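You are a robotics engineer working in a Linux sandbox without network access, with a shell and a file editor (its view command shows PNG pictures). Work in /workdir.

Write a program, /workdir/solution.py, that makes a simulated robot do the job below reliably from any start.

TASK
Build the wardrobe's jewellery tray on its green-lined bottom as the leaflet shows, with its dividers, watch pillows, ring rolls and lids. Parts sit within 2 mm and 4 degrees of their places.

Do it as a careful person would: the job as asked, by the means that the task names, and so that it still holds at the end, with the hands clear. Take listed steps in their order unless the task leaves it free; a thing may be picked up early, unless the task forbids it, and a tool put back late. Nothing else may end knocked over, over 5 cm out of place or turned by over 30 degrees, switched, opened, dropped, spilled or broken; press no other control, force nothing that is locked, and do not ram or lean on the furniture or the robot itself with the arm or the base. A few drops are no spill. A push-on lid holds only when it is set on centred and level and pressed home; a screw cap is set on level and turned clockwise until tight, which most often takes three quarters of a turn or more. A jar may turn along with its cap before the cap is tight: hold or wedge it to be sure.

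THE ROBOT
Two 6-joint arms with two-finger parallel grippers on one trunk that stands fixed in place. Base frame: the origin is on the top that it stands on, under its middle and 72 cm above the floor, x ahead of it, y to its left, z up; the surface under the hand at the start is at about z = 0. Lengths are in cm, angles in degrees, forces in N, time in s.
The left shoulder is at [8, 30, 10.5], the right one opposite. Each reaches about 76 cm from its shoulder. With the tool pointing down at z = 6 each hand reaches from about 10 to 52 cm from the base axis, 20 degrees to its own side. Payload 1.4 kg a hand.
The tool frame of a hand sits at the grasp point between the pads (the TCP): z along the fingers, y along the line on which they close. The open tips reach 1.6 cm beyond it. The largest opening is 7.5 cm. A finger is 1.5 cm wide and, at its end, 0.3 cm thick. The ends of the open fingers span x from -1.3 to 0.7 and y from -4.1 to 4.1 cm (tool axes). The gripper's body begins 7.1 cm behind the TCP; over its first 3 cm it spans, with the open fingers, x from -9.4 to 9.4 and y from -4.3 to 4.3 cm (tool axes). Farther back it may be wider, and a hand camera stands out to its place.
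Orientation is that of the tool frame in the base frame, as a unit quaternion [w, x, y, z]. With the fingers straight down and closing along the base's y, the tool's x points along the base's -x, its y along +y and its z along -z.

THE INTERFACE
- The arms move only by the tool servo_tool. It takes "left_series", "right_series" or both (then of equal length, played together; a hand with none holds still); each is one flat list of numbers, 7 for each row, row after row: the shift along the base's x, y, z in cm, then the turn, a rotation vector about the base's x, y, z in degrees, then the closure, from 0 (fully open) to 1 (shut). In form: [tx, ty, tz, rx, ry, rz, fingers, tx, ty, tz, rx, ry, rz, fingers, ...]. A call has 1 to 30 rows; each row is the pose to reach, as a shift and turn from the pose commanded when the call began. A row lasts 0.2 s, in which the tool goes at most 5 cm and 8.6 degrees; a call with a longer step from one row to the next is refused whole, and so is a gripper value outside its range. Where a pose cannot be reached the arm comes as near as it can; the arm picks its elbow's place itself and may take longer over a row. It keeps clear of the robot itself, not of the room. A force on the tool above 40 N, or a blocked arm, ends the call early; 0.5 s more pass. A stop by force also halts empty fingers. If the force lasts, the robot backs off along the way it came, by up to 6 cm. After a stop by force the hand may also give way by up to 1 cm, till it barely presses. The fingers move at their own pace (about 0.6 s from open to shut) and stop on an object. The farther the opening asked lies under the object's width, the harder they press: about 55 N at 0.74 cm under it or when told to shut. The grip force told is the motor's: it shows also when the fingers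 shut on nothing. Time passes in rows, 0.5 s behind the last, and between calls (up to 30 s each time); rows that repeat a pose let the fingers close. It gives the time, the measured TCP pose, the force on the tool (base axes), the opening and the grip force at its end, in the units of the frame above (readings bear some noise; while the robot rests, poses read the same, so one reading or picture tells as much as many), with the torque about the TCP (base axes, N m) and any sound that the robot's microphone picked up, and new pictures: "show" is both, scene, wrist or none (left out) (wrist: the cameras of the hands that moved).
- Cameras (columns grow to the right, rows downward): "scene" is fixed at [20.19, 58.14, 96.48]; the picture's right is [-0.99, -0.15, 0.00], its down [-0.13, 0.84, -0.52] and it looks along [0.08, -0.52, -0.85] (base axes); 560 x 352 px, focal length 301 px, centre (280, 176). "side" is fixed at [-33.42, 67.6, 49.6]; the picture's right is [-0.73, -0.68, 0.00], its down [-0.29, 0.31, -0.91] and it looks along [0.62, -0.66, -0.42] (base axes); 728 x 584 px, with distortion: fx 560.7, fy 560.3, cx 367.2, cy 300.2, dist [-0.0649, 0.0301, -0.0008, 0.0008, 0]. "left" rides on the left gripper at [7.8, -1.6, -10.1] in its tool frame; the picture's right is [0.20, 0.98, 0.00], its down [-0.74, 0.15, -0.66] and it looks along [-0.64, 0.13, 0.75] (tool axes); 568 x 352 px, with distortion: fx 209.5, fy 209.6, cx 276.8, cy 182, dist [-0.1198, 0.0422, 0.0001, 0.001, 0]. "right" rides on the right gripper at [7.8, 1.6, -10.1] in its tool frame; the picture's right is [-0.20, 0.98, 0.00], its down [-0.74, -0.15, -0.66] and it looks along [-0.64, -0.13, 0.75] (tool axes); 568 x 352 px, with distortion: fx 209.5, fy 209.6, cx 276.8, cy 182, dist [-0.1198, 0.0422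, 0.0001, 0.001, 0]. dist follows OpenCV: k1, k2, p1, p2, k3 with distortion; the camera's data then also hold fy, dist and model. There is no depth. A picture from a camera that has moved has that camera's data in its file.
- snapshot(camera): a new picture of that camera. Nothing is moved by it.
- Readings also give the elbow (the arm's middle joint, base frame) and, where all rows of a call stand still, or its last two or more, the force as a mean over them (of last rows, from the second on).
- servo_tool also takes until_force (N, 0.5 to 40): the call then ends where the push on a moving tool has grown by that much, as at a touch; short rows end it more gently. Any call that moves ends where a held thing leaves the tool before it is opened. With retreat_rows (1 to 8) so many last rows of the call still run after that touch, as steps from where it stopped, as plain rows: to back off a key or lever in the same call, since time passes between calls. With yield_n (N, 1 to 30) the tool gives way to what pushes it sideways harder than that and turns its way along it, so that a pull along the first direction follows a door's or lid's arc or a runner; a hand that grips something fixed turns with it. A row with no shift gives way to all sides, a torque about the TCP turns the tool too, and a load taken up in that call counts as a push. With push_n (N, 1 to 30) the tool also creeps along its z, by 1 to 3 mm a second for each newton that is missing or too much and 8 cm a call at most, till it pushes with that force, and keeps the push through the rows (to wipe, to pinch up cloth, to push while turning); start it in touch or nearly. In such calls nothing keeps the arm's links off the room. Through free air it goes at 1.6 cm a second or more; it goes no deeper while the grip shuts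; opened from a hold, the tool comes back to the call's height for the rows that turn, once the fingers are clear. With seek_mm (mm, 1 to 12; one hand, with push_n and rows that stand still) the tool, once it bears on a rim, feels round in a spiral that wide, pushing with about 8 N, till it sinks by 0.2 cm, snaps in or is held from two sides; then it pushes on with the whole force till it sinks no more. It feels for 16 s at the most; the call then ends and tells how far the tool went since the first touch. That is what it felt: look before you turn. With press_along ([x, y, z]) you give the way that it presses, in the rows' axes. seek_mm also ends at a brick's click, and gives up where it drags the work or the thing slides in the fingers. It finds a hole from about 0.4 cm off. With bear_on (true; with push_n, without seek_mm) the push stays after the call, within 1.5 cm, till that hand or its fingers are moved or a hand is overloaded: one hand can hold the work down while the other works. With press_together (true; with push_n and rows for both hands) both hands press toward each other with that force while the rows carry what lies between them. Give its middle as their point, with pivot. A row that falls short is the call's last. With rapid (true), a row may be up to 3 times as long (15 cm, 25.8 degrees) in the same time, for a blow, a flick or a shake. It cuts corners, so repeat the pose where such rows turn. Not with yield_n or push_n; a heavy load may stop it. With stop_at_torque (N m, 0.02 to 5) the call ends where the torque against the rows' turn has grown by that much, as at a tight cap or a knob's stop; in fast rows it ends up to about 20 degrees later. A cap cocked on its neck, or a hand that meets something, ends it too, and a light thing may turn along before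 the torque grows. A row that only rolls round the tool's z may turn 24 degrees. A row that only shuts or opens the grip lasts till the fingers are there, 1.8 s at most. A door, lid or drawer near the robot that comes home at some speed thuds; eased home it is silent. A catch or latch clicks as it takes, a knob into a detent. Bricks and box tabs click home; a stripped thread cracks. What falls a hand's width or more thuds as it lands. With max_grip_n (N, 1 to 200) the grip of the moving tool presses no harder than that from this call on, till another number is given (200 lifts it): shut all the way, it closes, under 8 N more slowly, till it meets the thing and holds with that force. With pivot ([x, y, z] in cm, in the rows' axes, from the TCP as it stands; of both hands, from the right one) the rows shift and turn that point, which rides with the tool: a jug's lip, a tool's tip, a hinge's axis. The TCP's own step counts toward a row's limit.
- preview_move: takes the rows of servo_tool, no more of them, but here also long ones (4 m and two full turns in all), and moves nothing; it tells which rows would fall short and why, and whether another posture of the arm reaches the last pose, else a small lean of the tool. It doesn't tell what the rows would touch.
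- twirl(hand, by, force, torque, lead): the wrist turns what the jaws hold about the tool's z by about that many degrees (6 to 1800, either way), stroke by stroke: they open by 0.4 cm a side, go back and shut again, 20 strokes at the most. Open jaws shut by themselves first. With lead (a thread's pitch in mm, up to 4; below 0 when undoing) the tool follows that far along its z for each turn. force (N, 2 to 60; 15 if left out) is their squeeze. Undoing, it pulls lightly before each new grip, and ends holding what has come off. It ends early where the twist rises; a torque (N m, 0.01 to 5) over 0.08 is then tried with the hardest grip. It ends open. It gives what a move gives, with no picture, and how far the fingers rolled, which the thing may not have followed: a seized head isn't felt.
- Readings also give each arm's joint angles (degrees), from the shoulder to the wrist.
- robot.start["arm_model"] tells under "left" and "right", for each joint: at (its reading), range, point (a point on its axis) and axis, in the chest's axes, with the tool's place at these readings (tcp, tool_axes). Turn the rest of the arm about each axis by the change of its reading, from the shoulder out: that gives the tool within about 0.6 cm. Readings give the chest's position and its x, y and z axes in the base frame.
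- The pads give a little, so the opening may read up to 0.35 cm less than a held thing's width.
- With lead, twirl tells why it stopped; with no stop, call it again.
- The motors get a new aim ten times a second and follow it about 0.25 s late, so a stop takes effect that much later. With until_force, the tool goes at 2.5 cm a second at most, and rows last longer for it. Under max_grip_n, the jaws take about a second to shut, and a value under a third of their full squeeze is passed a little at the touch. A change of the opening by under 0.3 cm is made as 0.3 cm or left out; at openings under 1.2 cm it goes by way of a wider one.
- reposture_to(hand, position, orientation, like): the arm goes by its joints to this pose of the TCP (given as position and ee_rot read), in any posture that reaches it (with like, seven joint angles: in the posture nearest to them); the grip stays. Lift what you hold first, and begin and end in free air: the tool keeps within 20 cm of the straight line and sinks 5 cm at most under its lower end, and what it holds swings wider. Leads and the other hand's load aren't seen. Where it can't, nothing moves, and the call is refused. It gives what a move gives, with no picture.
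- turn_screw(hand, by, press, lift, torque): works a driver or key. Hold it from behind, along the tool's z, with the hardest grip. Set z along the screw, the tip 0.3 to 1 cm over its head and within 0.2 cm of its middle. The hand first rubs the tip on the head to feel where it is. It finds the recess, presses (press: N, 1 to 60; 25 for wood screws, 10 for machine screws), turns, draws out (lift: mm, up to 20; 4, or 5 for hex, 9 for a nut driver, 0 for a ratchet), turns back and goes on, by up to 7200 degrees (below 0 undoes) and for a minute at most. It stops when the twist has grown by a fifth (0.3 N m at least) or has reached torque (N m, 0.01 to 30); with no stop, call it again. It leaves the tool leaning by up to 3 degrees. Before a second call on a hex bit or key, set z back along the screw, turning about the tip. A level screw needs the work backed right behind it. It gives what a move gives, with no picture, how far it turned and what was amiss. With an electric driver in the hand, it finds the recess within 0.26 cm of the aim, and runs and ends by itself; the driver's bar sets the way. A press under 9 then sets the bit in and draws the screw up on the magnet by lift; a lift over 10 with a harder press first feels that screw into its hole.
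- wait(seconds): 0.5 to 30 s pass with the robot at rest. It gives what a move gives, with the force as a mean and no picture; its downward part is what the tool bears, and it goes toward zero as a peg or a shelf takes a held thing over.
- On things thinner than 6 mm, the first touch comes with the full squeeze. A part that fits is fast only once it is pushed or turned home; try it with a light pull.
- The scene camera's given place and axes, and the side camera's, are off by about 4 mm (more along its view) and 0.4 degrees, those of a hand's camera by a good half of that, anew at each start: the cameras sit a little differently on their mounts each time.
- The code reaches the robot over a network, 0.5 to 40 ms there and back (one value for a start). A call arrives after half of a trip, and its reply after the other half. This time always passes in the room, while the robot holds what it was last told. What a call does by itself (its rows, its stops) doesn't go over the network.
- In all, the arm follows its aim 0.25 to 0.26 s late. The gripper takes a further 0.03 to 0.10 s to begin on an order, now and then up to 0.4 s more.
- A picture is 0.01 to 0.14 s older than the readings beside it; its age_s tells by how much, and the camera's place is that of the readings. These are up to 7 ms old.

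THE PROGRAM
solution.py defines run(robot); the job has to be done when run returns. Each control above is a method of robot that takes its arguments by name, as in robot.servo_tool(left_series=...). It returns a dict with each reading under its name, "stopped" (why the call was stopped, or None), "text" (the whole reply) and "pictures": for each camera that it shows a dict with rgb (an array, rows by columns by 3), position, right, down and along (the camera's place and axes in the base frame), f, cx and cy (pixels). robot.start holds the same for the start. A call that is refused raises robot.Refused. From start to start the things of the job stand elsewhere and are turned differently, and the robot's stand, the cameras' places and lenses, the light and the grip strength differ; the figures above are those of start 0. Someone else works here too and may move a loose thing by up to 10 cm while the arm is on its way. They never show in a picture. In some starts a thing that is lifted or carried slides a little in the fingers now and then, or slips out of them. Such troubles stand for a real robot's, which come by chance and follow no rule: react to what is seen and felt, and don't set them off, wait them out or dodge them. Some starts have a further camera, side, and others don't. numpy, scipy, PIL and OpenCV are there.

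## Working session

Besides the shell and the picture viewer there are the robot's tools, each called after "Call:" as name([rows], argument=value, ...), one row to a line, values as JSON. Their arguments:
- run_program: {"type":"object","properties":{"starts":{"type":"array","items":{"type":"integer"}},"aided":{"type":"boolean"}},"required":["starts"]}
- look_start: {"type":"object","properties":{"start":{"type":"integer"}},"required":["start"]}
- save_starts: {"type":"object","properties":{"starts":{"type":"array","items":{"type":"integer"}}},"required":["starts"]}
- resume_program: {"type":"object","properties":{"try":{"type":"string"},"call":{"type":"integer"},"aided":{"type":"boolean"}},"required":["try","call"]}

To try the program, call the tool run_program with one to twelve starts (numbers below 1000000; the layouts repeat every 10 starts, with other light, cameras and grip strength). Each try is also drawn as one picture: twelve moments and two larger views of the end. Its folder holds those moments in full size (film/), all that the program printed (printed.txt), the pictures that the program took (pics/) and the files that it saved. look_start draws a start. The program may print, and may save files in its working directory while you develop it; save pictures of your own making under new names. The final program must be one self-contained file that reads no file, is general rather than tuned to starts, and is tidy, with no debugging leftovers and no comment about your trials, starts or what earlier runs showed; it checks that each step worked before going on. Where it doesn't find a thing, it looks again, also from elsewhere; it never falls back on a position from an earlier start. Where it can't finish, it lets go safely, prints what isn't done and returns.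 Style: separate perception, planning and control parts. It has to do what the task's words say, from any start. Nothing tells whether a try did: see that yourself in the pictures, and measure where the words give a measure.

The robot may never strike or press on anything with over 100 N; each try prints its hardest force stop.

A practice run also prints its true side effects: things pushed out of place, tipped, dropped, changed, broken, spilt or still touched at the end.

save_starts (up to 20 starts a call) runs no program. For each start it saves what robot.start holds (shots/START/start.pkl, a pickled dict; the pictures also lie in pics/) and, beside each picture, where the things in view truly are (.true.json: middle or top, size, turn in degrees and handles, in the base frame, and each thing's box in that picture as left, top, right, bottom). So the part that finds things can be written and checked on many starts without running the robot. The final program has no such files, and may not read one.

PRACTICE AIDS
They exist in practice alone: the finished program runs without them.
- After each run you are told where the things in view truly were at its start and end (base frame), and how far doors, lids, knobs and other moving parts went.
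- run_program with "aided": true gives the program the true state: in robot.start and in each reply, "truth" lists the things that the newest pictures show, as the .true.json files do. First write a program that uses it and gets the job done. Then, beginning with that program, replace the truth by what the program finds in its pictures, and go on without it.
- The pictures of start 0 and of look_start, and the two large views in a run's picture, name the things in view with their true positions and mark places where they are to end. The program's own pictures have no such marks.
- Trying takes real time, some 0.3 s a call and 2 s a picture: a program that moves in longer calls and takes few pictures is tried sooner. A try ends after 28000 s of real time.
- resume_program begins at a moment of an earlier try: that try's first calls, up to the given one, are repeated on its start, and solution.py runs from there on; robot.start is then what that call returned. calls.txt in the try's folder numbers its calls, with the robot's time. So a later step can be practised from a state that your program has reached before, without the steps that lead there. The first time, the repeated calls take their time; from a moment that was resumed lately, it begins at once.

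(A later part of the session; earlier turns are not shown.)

```bash
cd /workdir; cat src/60_arm.py src/65_fitting.py
```

```text
# ======================================================================================
# Control: one arm
# ======================================================================================

ROW_SHIFT, ROW_TURN = 4.3, 7.5      # the longest step from one row to the next
GRIP_FORCE = {ROLL: 12, PILLOW: 12}

# Shaking the joints by this much from row to row frees them from their friction.
SHAKE = np.array([.6, 1.4, -1.4, .9, .8, .8])


def row_lengths(poses, start):
    """How far poses are from a start, in longest rows."""
    turns = Rotation.from_matrix(poses[:, :3, :3] @ start[:3, :3].T).magnitude()
    return np.maximum(norm(poses[:, :3, 3] - start[:3, 3], axis=1) / ROW_SHIFT,
                      np.degrees(turns) / ROW_TURN)


def snapshot(robot, tracker, camera):
    return tracker.view(camera, robot.snapshot(camera=camera)['pictures'][camera])


class Arm:
    """Moves a tool to where it truly has to be, grips, and looks through its camera."""

    def __init__(self, robot, planner, side):
        self.robot, self.planner, self.side = robot, planner, side
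        self.tracker, self.hand = planner.tracker, planner.tracker.hands[side]
        self.commanded, self.opening = read_pose(robot.start, side), self.hand.opening
        self.grasp = self.taken_from = None

    @property
    def load(self):
        return self.tracker.held_by(self.side)

    def posture(self):
        """The posture last commanded."""
        return self.hand.chain.inverse(self.commanded)

    def aim(self):
        """The true pose that the last command stands for."""
        return self.hand.pose_at(self.posture())

    def play(self, postures, touching=False, **options):
        """Runs through postures, a row for each or more where it takes that."""
        poses, last = [], self.commanded
        for T in self.hand.chain.forward(np.clip(postures, *(self.hand.chain.limits + (.2, -.2)).T)):
            count = int(row_lengths(T[None], last)[0] - 1e-3) + 1
            poses += list(between(last, T, np.linspace(0, 1, count + 1)[1:]))
            last = T
        closure = float(np.clip(1 - self.opening / FULL_OPENING, 0, 1))
        while poses:
            steps = np.array([difference(T, self.commanded) for T in poses[:30]])
            steps = steps[np.cumsum(norm(steps[:, 3:], axis=1) > 120) == 0]
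            rows = np.c_[steps, np.full(len(steps), closure)].ravel().tolist()
            reply = self.robot.servo_tool(**{self.side + '_series': rows}, show='none', **options)
            self.tracker.follow(reply, touching)
            self.commanded, poses = poses[len(steps) - 1], poses[len(steps):]
            if reply['stopped'] or 'out of reach' in reply['text']:
                self.commanded = read_pose(reply, self.side)
                raise Trouble(f'the {self.side} arm was stopped: {reply["stopped"] or "out of reach"}')

    def postures_for(self, poses):
        q, margin = self.planner.reach(self.side, np.asarray(poses))
        if margin.min() < -.8:
            raise Trouble(f'the {self.side} arm does not reach')
        return q

    def travel(self, goal):
        """Goes to a posture by a clear way."""
        way = self.planner.path(self.side, goal)
        poses, last, stops = self.hand.chain.forward(way), self.commanded, []
        while not stops or stops[-1] < len(way) - 1:
            first = stops[-1] + 1 if stops else 0
            pace = min(1, .3 + .25 * len(stops), .3 + .06 * (len(way) - first))
            within = np.cumsum(row_lengths(poses[first:], last) > pace) == 0
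            stops.append(first + max(0, within.sum() - 1))
            last = poses[stops[-1]]
        self.play(way[stops])

    def travel_over(self, T, heights):
        """Goes by a clear way to above a pose, by the first of some heights that it reaches."""
        self.travel(self.postures_for(self.planner.highest(self.side, T, heights)))

    def is_parked(self):
        return np.abs(self.hand.joints - self.planner.rest(self.side)).max() < 5

    def park(self):
        if not self.is_parked():
            self.travel(self.planner.rest(self.side))

    def lead(self, poses, touching=True):
        """Leads the tool through poses, a row for each, with the joints shaken loose."""
        q = self.postures_for(poses)
        swings = np.linspace(*(.7, .4) if touching else (1, .25), len(q)) * (-1) ** np.arange(len(q))
        self.play(np.vstack([q + np.outer(swings, SHAKE), q[-1]]), touching)

    def ease_to(self, T, pace=.8, rows_to_settle=1, touching=False):
        """Goes straight to a pose, by so many cm a row."""
        step = difference(T, self.aim())
        count = 1 + int(max(norm(step[:3]), norm(step[3:]) / 4) / pace)
        shares = np.r_[np.linspace(0, 1, count + 1)[1:], np.ones(rows_to_settle)]
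        self.lead(between(self.aim(), T, shares), touching)

    def settle_at(self, T):
        """Comes to rest at a pose in free air; later commands make up for how far it fell short."""
        self.ease_to(T, rows_to_settle=8)
        self.commanded = self.hand.chain.forward(.4 * self.posture() + .6 * self.hand.joints)

    def lift(self, heights=(7, 6, 5, 3.5, 2.2)):
        self.ease_to(self.planner.highest(self.side, self.aim(), heights))

    def withdraw(self, distance):
        """Draws the fingers back along themselves, as far as the arm allows."""
        self.ease_to(self.planner.first_reached(self.side, [
            self.aim() @ shift(z=-share * distance) for share in (1, .8, .6, .4, 0)]))

    def grip(self, opening, **options):
        self.opening = min(opening, FULL_OPENING)
        self.play([self.posture()] * 4, **options)

    def view(self):
        return snapshot(self.robot, self.tracker, self.side)

    def close_on(self, body, grasp):
        """Grips a part that is between the fingers."""
        soft = body.kind in GRIP_FORCE
        self.grip(0, max_grip_n=GRIP_FORCE.get(body.kind, 200))
        if abs(self.hand.opening - grasp.width + .15) > (.9 if soft else .35):
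            raise Trouble(f'the fingers missed the {body.kind}')
        self.grasp, self.taken_from = grasp, body.pose

    def take_over(self, body):
        """Takes the gripped part as moving with the hand, and as lying square between the pads."""
        on_knob = body.kind == LID and self.grasp.use != PASS
        self.tracker.attach(body, self.hand, [.1, .5, .1, 5, 1, .5 if on_knob else 4])
        between_pads = [(0, 0, 0), (0, 0, 4)] if on_knob else \
            apply(squared(self.grasp).pose, [(0, 0, 2), (-4, 0, -2), (4, 0, -2)])
        self.tracker.constrain(body, self.hand, between_pads, Y, 0,
                               .08 if body.kind in GRIP_FORCE else .015)
        body.place = None

    def is_empty(self):
        return self.hand.opening < self.grasp.width / 2

    def check_hold(self, slip=.25):
        """Looks how the part lies between the fingers now, where it may have slipped so far."""
        body = self.load
        if self.is_empty():
            raise Trouble(f'the {body.kind} has slipped out')
        support = self.tracker.refit(self.view(), body, (slip, .5, 1.5))
        if support[body].poor:
            raise Trouble(f'the {body.kind} has shifted in the fingers')
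        return support

    def let_go(self, parent, spare):
        """Opens the fingers by so much; the part then stays with another frame, or with none."""
        self.tracker.attach(self.load, parent, [.1, .1, .2, 1, 1, 1])
        self.grip(self.hand.opening + spare)

    def get_clear(self):
        """Gets out of whatever the hand was at, with its part if it still has it."""
        self.grip(self.opening)
        if self.load and self.is_empty():
            self.tracker.lose(self.load)
        if not self.load and self.opening == 0:
            self.grip(self.hand.opening + 1)
        if self.load:
            self.lift()
        elif not self.is_parked():
            self.withdraw(4)


# ======================================================================================
# Control: leading a held part into its seat
# ======================================================================================

# The boards whose grooves take the ends of a board.
MATES = {SHORT_WALL: LONG_WALL, LONG_DIVIDER: SHORT_WALL, SHORT_DIVIDER: LONG_WALL}


class Fitting:
    """What fitting a board and fitting a block have in common."""

    def __init__(self, arm, seat):
        self.arm, self.seat, self.tracker = arm, seat, arm.tracker
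        self.body, self.entry = arm.load, ENTRY[arm.load.kind]

    def arrive(self, T):
        """Carries the part over the tray and makes sure that the tray is still there."""
        self.arm.travel_over(T, (2, 1))
        self.tracker.unsettle(self.tracker.tray, .1)
        support = self.arm.check_hold()
        seen = [support[body] for body in support if self.tracker.tray in (body, body.parent)]
        if sum(s.expected * (s.share - .35) for s in seen) < 0:
            raise Trouble('the tray is not where it was')

    def hover(self, tool, times):
        for _ in range(times):
            self.arm.settle_at(tool())
            self.arm.check_hold(.02)

    def push(self, poses):
        self.arm.lead(poses)
        self.arm.check_hold(.05)

    def repeat(self, attempt, times):
        """Makes ever bolder attempts until one works."""
        if not any(attempt(boldness) for boldness in range(times)):
            raise Trouble(f'the {self.body.kind} does not go in')

    def finish(self):
        """Lets the part go and looks whether it stays in its seat."""
        arm, body, tray = self.arm, self.body, self.tracker.tray
        arm.ease_to(arm.hand.pose, rows_to_settle=3, touching=True)
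        arm.let_go(tray, 1)
        if body.kind in RELEASE:
            self.tracker.put(body, self.seat, [.1, .1, .3, 3, 3, 2], tray)
        body.place = self.seat
        arm.withdraw(4)
        if self.tracker.refit(arm.view(), body, (.05, .4, 1))[body].poor:
            self.tracker.lose(body)
        if not is_seated(body):
            body.place = None
            raise Trouble(f'the {body.kind} does not sit in its place')


def is_seated(body):
    if body.place is None:
        return False
    error = difference(body.value @ pose(body.shape.middle), body.place @ pose(body.shape.middle))
    return norm(error[:3]) < .35 and norm(error[3:]) < 6


class BoardFitting(Fitting):
    """Starts the end of a board that the camera sees, then the other, and pushes it home."""

    def __init__(self, arm, seat):
        super().__init__(arm, seat)
        on_pins = self.body.kind == LONG_WALL
        self.near = np.sign(self.body.value[X, X])
        self.half = PINS[-1, X] if on_pins else self.body.shape.size[X] / 2
        self.short, self.long = (0, 0) if on_pins else (-.15, .05)

    def target(self):
        """The seat in the base frame, moved to where the grooves for it have come to be."""
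        seat = self.seat
        mates = [b for b in self.tracker.all(MATES.get(self.body.kind)) if b.place is not None]
        if mates:
            ends = apply(seat, grid((-self.half, self.half), (0,), (self.entry,)))
            mates = [min(mates, key=lambda b: norm(b.place[:3, 3] - end)) for end in ends]
            a, b = (apply(mate.value @ inv(mate.place), end) for mate, end in zip(mates, ends))
            seat = flat(*(a + b)[:2] / 2, seat[Z, 3], np.degrees(np.arctan2(*(b - a)[1::-1])))
        return self.tracker.tray.pose @ seat

    def tool(self, depths, along=0, across=(0, 0)):
        """The tool's pose at which the near and the far end are so deep in, and so far aside."""
        tilt, yaw = (np.degrees(np.arcsin(self.near * (a - b) / 2 / self.half))
                     for a, b in (depths, across))
        part = shift(self.near * (self.half + along), across[0], self.entry - depths[0]) \
            @ turn(Z, yaw) @ turn(Y, tilt) @ shift(-self.near * self.half)
        return self.target() @ part @ inv(self.body.value)

    def depths(self):
        """How deep the near and the far end are in."""
        ends = grid((self.near * self.half, -self.near * self.half), (0,), (0,))
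        return self.entry - apply(inv(self.target()) @ self.body.pose, ends)[:, Z]

    def start_near_end(self, boldness):
        self.hover(lambda: self.tool((-.5, -1.5), self.short), 1 + (boldness == 0))
        t = np.linspace(0, 1, 24)
        sway = (.06 + .04 * boldness) * np.sin(4 * np.pi * t) * (t > .2)
        depth = np.interp(t, (0, .2, 1), (-.5, .1, .75))
        self.push([self.tool((d, d - 1), self.short, (s, s)) for d, s in zip(depth, sway)])
        return self.depths()[0] > .25

    def start_far_end(self, boldness):
        t = np.linspace(0, 1, 28)
        sway = (.1 + .06 * boldness) * np.sin(4 * np.pi * t) * (t > .2)
        depth = np.interp(t, (0, .2, .35, 1), (-.4, -.4, .1, .8))
        along = np.interp(t, (0, .15, .7, 1), (self.short, self.long, self.long, 0))
        self.push([self.tool((.7, d), a, (0, s)) for d, s, a in zip(depth, sway, along)])
        return self.depths().min() > .25

    def push_home(self, boldness):
        beyond = self.entry + .7 + .4 * boldness
        depth = np.r_[np.linspace(self.depths().min(), beyond, 6 + int(4 * self.entry)), [beyond] * 4]
        self.push([self.tool((d, d)) for d in depth])
        return self.depths().min() > self.entry - .15 - .04 * boldness

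    def run(self):
        self.arrive(self.tool((-1.3, -2.3), self.short))
        self.repeat(self.start_near_end, 5)
        self.repeat(self.start_far_end, 5)
        self.repeat(self.push_home, 4)
        self.finish()


class BlockFitting(Fitting):
    """Lowers a cushion or a lid into its cell, circling slightly."""

    def tool(self, height, x=0, y=0):
        return self.tracker.tray.pose @ self.seat @ shift(x, y, height) @ inv(self.body.value)

    def height(self):
        """How far the highest corner of the part's underside is above its seat."""
        corners = self.body.shape.corners()[::2]
        return apply(inv(self.tracker.tray.pose @ self.seat) @ self.body.pose, corners)[:, Z].max()

    def lower(self, boldness):
        release = RELEASE.get(self.body.kind)
        self.hover(lambda: self.tool(self.entry + .5), 1 + (boldness == 0))
        t = np.linspace(0, 1, 28)
        circle = (.04 + .04 * boldness) * np.sin(np.pi * t) * np.exp(8j * np.pi * t)
        heights = np.interp(t, (0, .9), (self.entry + .5, (release or -.1) - .3))
        self.push([self.tool(h, c.real, c.imag) for h, c in zip(heights, circle)])
        return self.height() < (release + .75 if release else .22)

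    def run(self):
        self.arrive(self.tool(self.entry + 1.3))
        self.repeat(self.lower, 5)
        self.finish()
```

```bash
cd /workdir; cat src/70_job.py; cat dev/hooks.py dev/run_full.py dev/aid.py dev/run_survey.py dev/lib.py dev/cp.py dev/ed.py dev/v.py build.py
```

```text
# ======================================================================================
# Control: looking around
# ======================================================================================

# Points on the robot's left whose surroundings, with those on its right, cover the arms' reach.
LOOKOUTS = np.array([(14, 54, 0), (40, 42, 0), (42, 12, 0), (14, 12, 0)], float)


class Scout:
    """Moves the cameras about for the finder."""

    def __init__(self, robot, planner, arms):
        self.robot, self.planner, self.arms = robot, planner, arms
        self.tracker, self.finder = planner.tracker, Finder(planner.tracker)
        self.visited = []

    def fixed_views(self):
        for arm in self.arms.values():
            arm.park()
        return [snapshot(self.robot, self.tracker, camera)
                for camera in self.tracker.cameras if camera not in SIDES]

    def tour(self, targets, radius, lowest):
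        """A view of each point, by the nearer hand and from where it has not lately looked."""
        views = []
        for target in targets:
            side = SIDES[int(target[Y] < 0)]
            self.arms[other_side(side)].park()
            self.arms[side].travel(self.planner.viewpoint(side, target, radius, lowest, self.visited))
            views.append(self.arms[side].view())
            self.visited = self.visited[-11:] + [views[-1].pose[:3, 3]]
        return views

    def tour_of_table(self):
        targets = np.vstack([LOOKOUTS, LOOKOUTS * (1, -1, 1)])
        on_table = cell_values(ndimage.binary_dilation(self.finder.table, iterations=20), targets)
        return self.tour(targets[on_table], 12, 18)

    def survey(self):
        """Finds everything for the first time."""
        views = [self.tracker.view(*item) for item in self.robot.start['pictures'].items()]
        for arm in self.arms.values():
            arm.travel(np.r_[arm.hand.joints[0], RAISED[1:]])
        views += self.fixed_views()
        self.finder.glance(views)
        views += self.tour_of_table()
        self.finder.first_look(views)
        self.finder.take_stock(views)

    def search(self, point):
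        """Finds out what has changed around a point, and looks elsewhere for what is gone."""
        views = self.tour([point * (1, 1, 0)] * 3, 11, 14) + self.fixed_views()
        self.finder.drop_absent(views)
        self.finder.take_stock(views, tumbled=True)
        if self.tracker.lost(*KIT):
            views += self.tour_of_table()
            self.finder.drop_absent(views)
            self.finder.take_stock(views, tumbled=True)


# ======================================================================================
# Control: the job
# ======================================================================================

MOST_STEPS, MOST_TROUBLES = 120, 25


class Builder:
    """Does, step by step, whatever brings the tray nearer to being done."""

    def __init__(self, robot):
        self.robot, self.tracker = robot, Tracker(robot.start)
        self.planner = Planner(self.tracker)
        self.arms = {side: Arm(robot, self.planner, side) for side in SIDES}
        self.scout = Scout(robot, self.planner, self.arms)
        self.finder = self.scout.finder
        self.focus, self.troubles, self.setbacks, self.upset = self.tracker.tray, 0, 0, False

    def jobs(self):
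        """The kinds and places that are still empty, in the leaflet's order."""
        return [(kind, place) for kind, places in PLACES.items() for place in places
                if not any(body.place is not None and norm((body.place - place)[:3, 3]) < .1
                           for body in self.tracker.all(kind))]

    def route(self, kind):
        places = [place for wanted, place in self.jobs() if wanted == kind]
        return Route(self.planner, self.finder.bare_table, kind, places)

    def confirm(self, arm, body, amounts):
        """Makes sure that a part is where it is thought to be. Tells whether it also lies the
        way round that it was thought to."""
        view = arm.view()
        if self.tracker.refit(view, body, amounts)[body].poor:
            raise Trouble(f'the {body.kind} is not where it was')
        return not (body.kind in BOARDS and body.parent is not self.tracker.tray
                    and self.finder.turn_right(body, [view]))

    def reach_for(self, arm, body, grasp):
        """Brings the open fingers round a part, unless it proves to lie another way round."""
        arm.opening, self.focus = grasp.opening, body
        before = grasp.pose @ shift(z=-5 if body.is_held else -grasp.depth)
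        arm.travel_over(body.pose @ before, () if body.is_held else (5, 3.5, 2, 1))
        if not self.confirm(arm, body, (.05, .4) if body.parent else (.4, 1.2)):
            return False
        for goal, tolerance in ((before, .4), (grasp.pose, .15)):
            for _ in range(3):
                arm.settle_at(body.pose @ goal)
                if not self.confirm(arm, body, (.02, .4)):
                    arm.withdraw(4)
                    return False
                if norm((inv(arm.hand.pose) @ body.pose @ goal)[:2, 3]) < tolerance:
                    break
        return True

    def take(self, side, body, grasp):
        arm = self.arms[side]
        self.arms[other_side(side)].park()
        if self.reach_for(arm, body, grasp):
            arm.close_on(body, grasp)
            arm.take_over(body)
            arm.lift()
            arm.check_hold()

    def stand(self, arm, spot):
        """Sets a held part down on the table."""
        body = arm.load
        arm.travel_over(spot @ inv(body.value), (5, 3.5, 2.2))
        arm.check_hold()
        arm.settle_at(shift(z=.8) @ spot @ inv(body.value))
        arm.check_hold(.02)
        arm.ease_to(shift(z=-.4) @ spot @ inv(body.value), .3, 4, touching=True)
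        arm.let_go(None, arm.grasp.opening - arm.grasp.width)
        feet = apply(inv(spot), spot[:3, 3] * (1, 1, 0) + grid((-2, 2), (-2, 2), (0,)))
        self.tracker.constrain(body, None, feet, Z, 0, .1)
        arm.withdraw(arm.grasp.depth + 1)
        self.confirm(arm, body, (.1, .5))

    def hand_over(self, giver, offer, grasp):
        body, taker = giver.load, self.arms[other_side(giver.side)]
        giver.travel_over(offer @ inv(body.value), ())
        giver.settle_at(giver.aim())
        giver.check_hold()
        if self.reach_for(taker, body, grasp):
            taker.close_on(body, grasp)
            taker.take_over(body)
            giver.grip(giver.grasp.opening)
            giver.withdraw(5)
            taker.check_hold()

    def put_aside(self, arm):
        """Sets a held part down wherever there is room."""
        body = arm.load
        spot = self.route(body.kind).spot(arm.side, body, arm.grasp._replace(pose=inv(body.value)), True)
        self.stand(arm, arm.taken_from if spot is None else spot)

    def advance(self, arm, kind):
        """Brings a held part one step nearer to its place."""
        body = arm.load
        self.arms[other_side(arm.side)].park()
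        step = body.kind == kind and self.setbacks % 3 < 2 and self.route(kind).next_step(
            arm.side, body, arm.grasp._replace(pose=inv(body.value)))
        if not step:
            self.put_aside(arm)
        elif step.action == STAND:
            self.stand(arm, step.pose)
        elif step.action == PASS:
            self.hand_over(arm, step.pose, step.grasp)
        else:
            (BoardFitting if kind in BOARDS else BlockFitting)(arm, step.pose).run()
            self.setbacks = 0

    def pull_tray(self):
        """Pulls the tray by one of its walls to where the arms reach its empty places."""
        plan = plan_pull(self.planner, self.finder.table, self.jobs()) \
            or plan_pull(self.planner, self.finder.table, self.jobs()[:1])
        if not plan:
            raise Trouble('the tray is out of reach')
        side, wall, grasp, step = plan
        arm, tray = self.arms[side], self.tracker.tray
        self.arms[other_side(side)].park()
        self.reach_for(arm, wall, grasp)
        arm.close_on(wall, grasp)
        start, count = arm.aim(), 1 + int(norm(step) / 3)
        self.tracker.attach(tray, arm.hand, np.zeros(6))
        try:
            for share in np.linspace(0, 1, count + 1)[1:]:
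                arm.ease_to(pose(share * step) @ start, .3, 3, touching=True)
                self.tracker.loosen(tray.slot, [.2, .2, .2, 1, 1, 1])
                self.confirm(arm, wall, (.03, .3))
        finally:
            arm.let_go(None, 1.5)
        arm.withdraw(4)
        self.confirm(arm, wall, (.03, .3))

    def recover(self):
        """Gets the hands clear and finds out how things lie now."""
        point = self.focus.middle if self.focus.known else self.tracker.tray.middle
        for arm in sorted(self.arms.values(), key=lambda arm: arm.load is not None):
            arm.get_clear()
        self.scout.search(point)
        self.upset = False

    def step(self):
        kind = self.jobs()[0][0]
        loaded = [arm for arm in self.arms.values() if arm.load]
        loose = [body for body in self.tracker.all(kind) if body.place is None]
        if not self.tracker.tray.known or not (loaded or loose):
            raise Trouble(f'a {kind if self.tracker.tray.known else BOTTOM} is missing')
        if loaded:
            self.advance(loaded[0], kind)
        elif not self.route(kind).is_open():
            self.pull_tray()
        elif pick := self.route(kind).pick(loose, 2 * self.setbacks):
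            self.take(*pick)
        else:
            raise Trouble(f'no {kind} is within reach')

    def build(self):
        for _ in range(MOST_STEPS):
            try:
                if self.upset:
                    self.recover()
                if not self.jobs():
                    return
                self.step()
            except Trouble as trouble:
                print(f'Trouble: {trouble}.')
                self.troubles, self.setbacks, self.upset = self.troubles + 1, self.setbacks + 1, True
                if self.troubles > MOST_TROUBLES:
                    return

    def clear_away(self):
        """Leaves the hands empty and out of the way."""
        for arm in self.arms.values():
            for action in (arm.get_clear, lambda: arm.load and self.put_aside(arm), arm.park):
                try:
                    action()
                except Trouble as trouble:
                    print(f'Trouble: {trouble}.')


def run(robot):
    builder = Builder(robot)
    builder.scout.survey()
    builder.build()
    builder.clear_away()
    undone = [kind for kind, _ in builder.jobs()]
    print(f'Not in place: {", ".join(undone)}.' if undone else 'The tray is built.')

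# ---- development hooks
import pickle, time, os, sys, traceback
np.set_printoptions(linewidth=200,precision=2,suppress=True)
DEV=SimpleNamespace(calls=0,t=0,log=open('log.txt','w',buffering=1),views=0,t0=time.time(),truth=None,rec=[],last=None,builder=None)
def note(*a):
    print('[%d|%d|%.0f]'%(DEV.calls,DEV.views,DEV.t),*[(' '.join('%.2f'%v for v in x.ravel()) if isinstance(x,np.ndarray) else '%.2f'%x if isinstance(x,float) else x) for x in a],file=DEV.log)
class Spy:
    def __init__(s,r): s.r=r; s.start=r.start; s.Refused=r.Refused
    def __getattr__(s,n):
        f=getattr(s.r,n)
        def g(**k):
            DEV.calls+=1; rep=f(**k); DEV.t=rep.get('t',DEV.t)
            if 't' in rep and 'left_position' in rep: DEV.last=rep
            if rep.get('truth'): DEV.truth=rep['truth']
            if rep.get('stopped') or any(w in rep['text'] for w in ('out of reach','thud','sound','heard')): note('REPLY',rep.get('stopped'),'|',*[l[:160] for l in rep['text'].split('\n') if any(w in l for w in ('out of reach','thud','sound','heard'))])
            return rep
        return g
def wrap(cls,name,before=None,after=None):
    f=getattr(cls,name)
    def g(s,*a,**k):
        if before: before(s,*a,**k)
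        r=f(s,*a,**k)
        if after: after(s,r,*a,**k)
        return r
    setattr(cls,name,g)
def truth_error(b):
    c=[(norm(np.array(t['centre'])-b.middle),t) for t in DEV.truth or [] if NAMES.get(t['name'])==b.kind]
    if not c: return '-'
    d,t=min(c,key=lambda x:x[0]); return 'T(%.1f %.1f %.1f tilt %s)'%(*(np.array(t['centre'])-b.middle),t['tilt'])
def viewed(tr,view,camera,picture):
    DEV.views+=1; view.number=DEV.views; view.raw=camera,picture,view.stance
wrap(Tracker,'view',after=viewed)
def save_view(view):
    os.makedirs('v',exist_ok=True); im=np.ascontiguousarray(draw(view,1.5)[...,::-1])
    cv2.putText(im,'%d c%d %s'%(view.number,DEV.calls,view.camera),(30,20),0,.6,(0,255,255),2); cv2.imwrite('v/%03d.jpg'%view.number,im,[1,80])
def observed(tr,sup,view):
    DEV.rec.append(sup); save_view(view)
wrap(Tracker,'observe',after=observed)
def refitting(tr,view,body,amounts): DEV.rec=[]; DEV.was=body.value
def refitted(tr,sup,view,body,amounts):
    d=difference(body.value,DEV.was)
    note('  view',view.camera,short(body.kind),'H' if body.is_held else '',*['%d/%.2f,%d/%.2f'%s[body] for s in DEV.rec],'moved %.2f %.1f'%(norm(d[:3]),norm(d[3:])),truth_error(body),'|',*['%s%.1f'%(short(b.kind),s.share) for b,s in sup.items() if s.expected>12 and b is not body and s.share<.6])
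wrap(Tracker,'refit',refitting,refitted)
class P(pickle.Pickler):
    def persistent_id(s,o):
        if isinstance(o,Spy): return 'robot'
        if isinstance(o,Shape): return next((k for k,v in SHAPES.items() if v is o),None)
        if isinstance(o,type) and globals().get(o.__name__) is o and o.__module__==Tracker.__module__: return 'class:'+o.__name__
class U(pickle.Unpickler):
    def persistent_load(s,k): return DEV.robot if k=='robot' else globals()[k[6:]] if k.startswith('class:') else SHAPES[k]
def dump(name,thing):
    os.makedirs('cp',exist_ok=True)
    with open('cp/%s.pkl'%name,'wb') as f: P(f).dump(thing)
def checkpoint(b):
    dump('%04d'%DEV.calls,(b,DEV.calls,DEV.views)); note('CHECKPOINT %.0fs'%(time.time()-DEV.t0))
def restore(path):
    b,DEV.calls,DEV.views=U(open(path,'rb')).load(); return b
def show_truth(b):
    tray=b.tracker.tray
    for t in DEV.truth or []:
        c=np.array(t['centre']); k=NAMES.get(t['name'])
        if k in KIT and norm(c-tray.middle)<16: note('   true',k,apply(inv(tray.pose),c),'yaw %.1f'%((t['yaw']-heading(tray.pose)+45)%90-45),'tilt',t['tilt'])
def stock(tr): return ['%s%s(%.0f,%.0f,%.1f)%s'%('' if b.known else 'LOST:',short(b.kind),*b.middle,'' if is_upright(b.pose) else '~') for b in tr.stock if b.place is None]
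wrap(Builder,'step',checkpoint)
wrap(Builder,'recover',lambda s:(checkpoint(s),note('RECOVER')),lambda s,r:note('FOUND',*stock(s.tracker)))
wrap(Scout,'survey',after=lambda s,r:note('FOUND',*stock(s.tracker)))
wrap(Builder,'take',lambda s,side,body,g:note('TAKE',body.kind,side,body.middle,g.use,'tilt %d'%np.degrees(np.arccos(-(body.pose@g.pose)[2,2])),'at',g.pose[:3,3]))
wrap(Builder,'stand',lambda s,arm,spot:note('STAND',spot[:3,3],heading(spot)))
wrap(Builder,'hand_over',lambda s,arm,offer,g:note('PASS',offer[:3,3],g.use))
wrap(Builder,'pull_tray',lambda s:note('PULL',s.tracker.tray.middle),lambda s,r:note('PULLED',s.tracker.tray.middle,heading(s.tracker.tray.pose)))
wrap(Arm,'close_on',after=lambda s,r,b,g:note('  gripped',s.hand.opening))
for _n in ('start_near_end','start_far_end','push_home'): wrap(BoardFitting,_n,after=lambda s,r,k,_n=_n:note(' ',_n,k,s.depths(),'ok' if r else 'AGAIN'))
wrap(BlockFitting,'lower',after=lambda s,r,k:note('  lower',k,s.height(),'ok' if r else 'AGAIN'))
wrap(Fitting,'finish',after=lambda s,r:note('PLACED',s.body.kind,difference(s.body.value,s.seat)))
wrap(Trouble,'__init__',lambda s,*a:note('TROUBLE',*a))
wrap(Finder,'drop_absent',lambda s,views:dump('search%04d_%d'%(DEV.calls,len(views)),(s,[v.raw for v in views],DEV.truth)),lambda s,r,views:note('  agreement',*['%s%s%.2f/%d'%('' if b.known else 'LOST:',short(b.kind),b.agreement[0]/(b.agreement[1]+1e-9),b.agreement[1]) for b in s.tracker.stock if hasattr(b,'agreement')]))
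def led(s,r,poses,touching=True):
    if VERBOSE: note('    lead',len(poses),'T' if touching else '','dq',s.hand.joints-s.posture(),'q',*s.hand.joints.round().astype(int),'F',*np.round(DEV.last[s.side+'_wrist_force']).astype(int),'w',s.hand.opening)
wrap(Arm,'lead',after=led)
VERBOSE=True
def run(robot):
    DEV.robot=robot=Spy(robot)
    try:
        if RESUME: b=restore(RESUME)
        else: b=Builder(robot); b.scout.survey()
        b.build(); b.clear_away()
        undone=[k for k,_ in b.jobs()]; print('undone',undone,'troubles',b.troubles); note('UNDONE',*undone)
    except Exception: note('CRASH',traceback.format_exc()[-1200:]); print('CRASH')
    note('END %.0fs'%(time.time()-DEV.t0))
NAMES={'lined tray bottom':BOTTOM,'long tray wall':LONG_WALL,'short tray wall':SHORT_WALL,'long divider':LONG_DIVIDER,'short divider':SHORT_DIVIDER,'watch pillow':PILLOW,'ring roll':ROLL,'cell lid':LID,'long board holder':LONG_HOLDER,'short board holder':SHORT_HOLDER,'leaflet':LEAFLET}
def true_pose(t):
    k=NAMES[t['name']]; T=flat(*t['centre'][:2],t['foot_top_z'][0],t['yaw'])
    if 'HOLDER' in k.upper(): T=T@turn(Z,90*('short' in k))
    return k,T
def draw(view,scale=2):
    im=cv2.resize(view.rgb.astype(np.uint8),None,fx=scale,fy=scale,interpolation=cv2.INTER_CUBIC)
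    E=getattr(view,'edges',None)
    if E is not None:
        for u,m,w in zip(E.uv,E.met,E.worth):
            x,y=((u+.5)*scale).astype(int); k=1+(w>.5 and scale>1.2); im[y:y+k,x:x+k]=(0,255,255) if m>.3 else (255,0,255)
    return im[::-1,::-1] if view.camera in SIDES else im
def aided_bodies(tr,things,noise=0,rng=np.random.default_rng(0)):
    uniq={}
    for t in things:
        if not any(t['name']==u['name'] and norm(np.subtract(t['centre'],u['centre']))<1 for u in uniq.values()): uniq[len(uniq)]=t
    for t in uniq.values():
        k,T=true_pose(t); sp=np.array([.3,.3,.03,.3,.3,1.5])
        if t['tilt']>45: T=flat(*t['centre'][:2],.6,t['yaw'])@turn(X,90)@shift(z=-2.25)
        if k==BOTTOM: sp[2:5]=.2,.7,.7
        tr.put(tr.lost(k)[0],nudge(T,noise*rng.normal(size=6)*sp*[1,1,0,0,0,1]),sp)
    for kind,hk in ((LONG_DIVIDER,LONG_HOLDER),(SHORT_DIVIDER,SHORT_HOLDER)):
        if not any(b.kind==hk for b in tr.bodies):
            a,b=[b for b in tr.bodies if b.kind==kind]; w=min([c for c in tr.bodies if c.kind==SHORT_WALL],key=lambda c:norm(c.middle-a.middle)) if kind==SHORT_DIVIDER else None
            if (a.middle[0]>b.middle[0]) if w is None else norm(w.middle-a.middle)>norm(w.middle-b.middle): a,b=b,a
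            c=a.middle*1.5-b.middle*.5; tr.put(tr.lost(hk)[0],flat(c[0],c[1],0,heading(a.pose)),[.3,.3,.03,.3,.3,1.5])
class AnyTable:
    def holds(self,P): return ((P[...,0]>8)&(P[...,0]<60)&(np.abs(P[...,1])<55)&(norm(np.abs(P[...,:2])-(6,30),axis=-1)>11)).all(-1)
LEAF={0:(60.4,-24.9,-90),1:(63.5,-50,-93),2:(63.2,-22.4,-93),3:(56.8,-54.3,-94),4:(59.9,-10,-90),5:(59.4,-9.6,-92),6:(63,-2.5,-94),7:(61.3,-8,-84),8:(61,-11,-90),9:(56.3,-17.4,-93)}
TRAYS=[(25,-2),(32,-9),(32,13),(29,-23),(48,25),(32,22.5),(33,22.5),(41,27),(26,23),(29,20)]
def layout_of(things):
    c=[t for t in things if 'bottom' in t['name']][0]['centre'][:2]
    return int(np.argmin(norm(np.array(TRAYS)-c,axis=1)))
def with_leaflet(things):
    x,y,a=LEAF[layout_of(things)]
    return [t for t in things if t['name']!='leaflet']+[dict(name='leaflet',centre=[x,y,11.8],yaw=a,tilt=0,foot_top_z=[0,23])]
def survey_data(s):
    """tracker, planner, [(camera, picture, readings)]"""
    st,out=pickle.load(open(glob.glob('/workdir/runs/*_start%d/survey.pkl'%s)[0],'rb')); tr=Tracker(st); pl=Planner(tr)
    mount={c:inv(read_pose(st,c))@camera_pose(st['pictures'][c]) for c in SIDES}
    def readings(Ts):
        r={}
        for c,T in Ts.items(): r.update({c+'_position':T[:3,3],c+'_ee_rot':np.roll(Rotation.from_matrix(T[:3,:3]).as_quat(),1),c+'_gripper_width':7.5})
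        return r
    rest={c:tr.hands[c].chain.forward(RAISED+(-60 if c=='left' else 60,0,0,0,0,0)) for c in SIDES}
    shots=[(c,p,st) for c,p in st['pictures'].items()]
    for c,r in out:
        p=r['pictures'][c]; Ts=dict(rest)
        if c in SIDES: Ts[c]=camera_pose(p)@inv(mount[c])
        shots.append((c,p,readings(Ts)))
    things=st['truth']+[t for c,r in out for t in r['truth']]+truth(s%10)+truth(s%10+10)
    return tr,pl,shots,things

def body_error(b,things):
    best=(99,0,0)
    for t in things:
        if NAMES.get(t['name'])==b.kind:
            G=true_pose(t)[1]; per=360 if b.kind in (LONG_WALL,SHORT_WALL,LEAFLET) else 180
            best=min(best,(norm(np.array(t['centre'][:2])-b.middle[:2]),abs((heading(G)-heading(b.pose)+per/2)%per-per/2),b.middle[2]-t['centre'][2]))
    return best
def short(kind): return kind[0]+kind.split()[-1][:2]
VERBOSE=False
def run(robot):
    DEV.robot=robot=Spy(robot); b=Builder(robot); truths=[]
    wrap(Tracker,'view',after=lambda *a: truths.extend(DEV.truth or robot.start['truth']))
    def stop(views):
        pickle.dump(({k:v for k,v in robot.start.items() if k!='text'},[v.raw for v in views],truths),open('survey2.pkl','wb')); raise KeyError
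    b.finder.first_look=stop
    try: b.scout.survey()
    except KeyError: pass
import sys,pickle,time,glob; sys.path[:0]=['/workdir','/workdir/dev']
from tools import *
for f in sorted(glob.glob('/workdir/src/[0-9]*.py')): exec(compile(open(f).read(),f,'exec'))
np.set_printoptions(linewidth=200,precision=2,suppress=True)
exec(open('/workdir/dev/aid.py').read())
exec(open('/workdir/dev/lib.py').read())
import os; os.chdir('/workdir/tmp'); VERBOSE=False
exec(open('/workdir/dev/hooks.py').read()); DEV.robot=None; DEV.log=sys.stdout; os.chdir('/workdir')
def sub(f,a,b,n=1):
    f=f if '/' in f else __import__('glob').glob('/workdir/src/%s*'%f)[0]
    s=open(f).read(); assert a in s,(f,a); open(f,'w').write(s.replace(a,b) if n==0 else s.replace(a,b,n))
def span(f,a,z,b):
    """replace from marker a up to (not including) marker z"""
    f=f if '/' in f else __import__('glob').glob('/workdir/src/%s*'%f)[0]
    s=open(f).read(); i=s.index(a); j=s.index(z,i+1) if z else len(s); open(f,'w').write(s[:i]+b+s[j:])
import sys,glob,cv2,numpy as np
d=sorted(glob.glob('/workdir/runs/*'))[-1] if sys.argv[1]=='-' else glob.glob('/workdir/runs/%s*'%sys.argv[1])[0]
ims=[cv2.imread('%s/v/%03d.jpg'%(d,int(k))) for k in sys.argv[2:]]
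h,w=max(i.shape[0] for i in ims),max(i.shape[1] for i in ims); cols=1 if len(ims)==1 else 2
S=np.zeros(((len(ims)+cols-1)//cols*h,cols*w,3),np.uint8)
for k,i in enumerate(ims): S[k//cols*h:k//cols*h+i.shape[0],k%cols*w:k%cols*w+i.shape[1]]=i
cv2.imwrite('/workdir/tmp/a.png',S)
import sys,glob; sys.path.insert(0,'/workdir')
src=''.join(open(f).read() for f in sorted(glob.glob('/workdir/src/[0-9]*.py')))
if len(sys.argv)>1:
    from tools import truth
    keep=('name','centre','yaw','tilt','foot_top_z')
    src+='\nALLTRUE=%r\n'%{s:[{k:t[k] for k in keep} for t in truth(s)+truth(s+10)] for s in range(10)}
    src+='RESUME=%r\n'%(sys.argv[2] if len(sys.argv)>2 else None)
    src+=open('/workdir/dev/aid.py').read()+open('/workdir/dev/hooks.py').read()+open('/workdir/dev/%s.py'%sys.argv[1]).read()
compile(src,'solution.py','exec'); open('/workdir/solution.py','w').write(src)
```

```bash
cd /workdir; python build.py run_survey; ls runs | tr '\n' ' '; ls runs/*/survey2.pkl 2>/dev/null; cat dev/t15.py; df -h /workdir | tail -1; cat tools.py | head -40
```

```text
002_start6 003_start0 004_start0 005_start0 006_start10 006_start20 006_start30 007_start0 008_start0 009_start0 010_start0 011_start40 011_start41 011_start42 011_start43 011_start44 011_start45 011_start46 011_start47 011_start48 011_start49 012_start50 012_start51 012_start52 012_start53 012_start54 012_start55 012_start56 012_start57 012_start58 012_start59 013_start50 013_start52 013_start54 013_start55 013_start56 exec(open('/workdir/dev/lib.py').read())
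import os
for s in map(int,sys.argv[1:]):
    tr,pl,shots,things=survey_data(s); views=[]; t0=time.time(); things=with_leaflet(things)
    for c,p,r in shots:
        if c=='side' and s%2==int('ODD' in os.environ): continue
        tr.follow(r); views.append(tr.view(c,p))
    F=Finder(tr); F.first_look(views); F.take_stock(views); F.first=[]
    def err(b):
        e=body_error(b,things); return '' if e[0]<.7 and e[1]<3 and abs(e[2])<.4 or e[0]==99 else '(%.1f,%d,z%.1f)'%e
    print(s,'%.0fs'%(time.time()-t0),'first',len(F.first),*['%s%s %s%s'%('' if b.known else 'LOST:',short(b.kind),'|'.join('%d/%.1f'%(m.gain,m.gain/(m.most+1e-9)) for m in getattr(b,'tried',[])[-2:]),err(b) if b.known else '') for b in tr.stock])
    if 'PIC' in os.environ: sheet([draw(v,1) for v in views if v.camera!='side'],3,'/workdir/tmp/a.png')
    print('   first',*['%s%.1f'%(short(k),body_error(SimpleNamespace(kind=k,pose=T,middle=apply(T,SHAPES[k].middle)),things)[0]) for k,T in F.first],end='')
    print('   ev',*[(b.evidence[0]-b.evidence[1:2 if is_upright(b.pose) else 4].max()).round(1) for b in tr.bodies if b.kind in BOARDS[:2]])
/dev/vda        252G  7.3G   74G   9% /
import pickle, json, numpy as np, cv2
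def load(s): return pickle.load(open(f'/workdir/shots/{s}/start.pkl','rb'))
def truth(s):
    out={}
    import glob
    seen=[]
    for f in sorted(glob.glob(f'/workdir/shots/{s}/pics/*.true.json')):
        for t in json.load(open(f))['things']:
            key=(t['name'],tuple(t['centre']))
            if key not in out: out[key]=t
    return list(out.values())
def save(path,rgb,scale=1,interp=cv2.INTER_CUBIC):
    if scale!=1: rgb=cv2.resize(rgb,None,fx=scale,fy=scale,interpolation=interp)
    cv2.imwrite(path,rgb[...,::-1] if rgb.ndim==3 else rgb)
def sheet(ims,cols,path,scale=1,rot=False):
    ims=[i[::-1,::-1] if rot else i for i in ims]
    ims=[cv2.resize(i,None,fx=scale,fy=scale,interpolation=cv2.INTER_CUBIC if scale>1 else cv2.INTER_AREA) if scale!=1 else i for i in ims]
    h=max(i.shape[0] for i in ims); w=max(i.shape[1] for i in ims)
    rows=(len(ims)+cols-1)//cols
    S=np.zeros((rows*h,cols*w,3),np.uint8)
    for k,i in enumerate(ims):
        S[k//cols*h:k//cols*h+i.shape[0],k%cols*w:k%cols*w+i.shape[1]]=i
        cv2.putText(S,str(k),(k%cols*w+3,k//cols*h+14),0,.5,(255,255,0),1)
    save(path,S)
```

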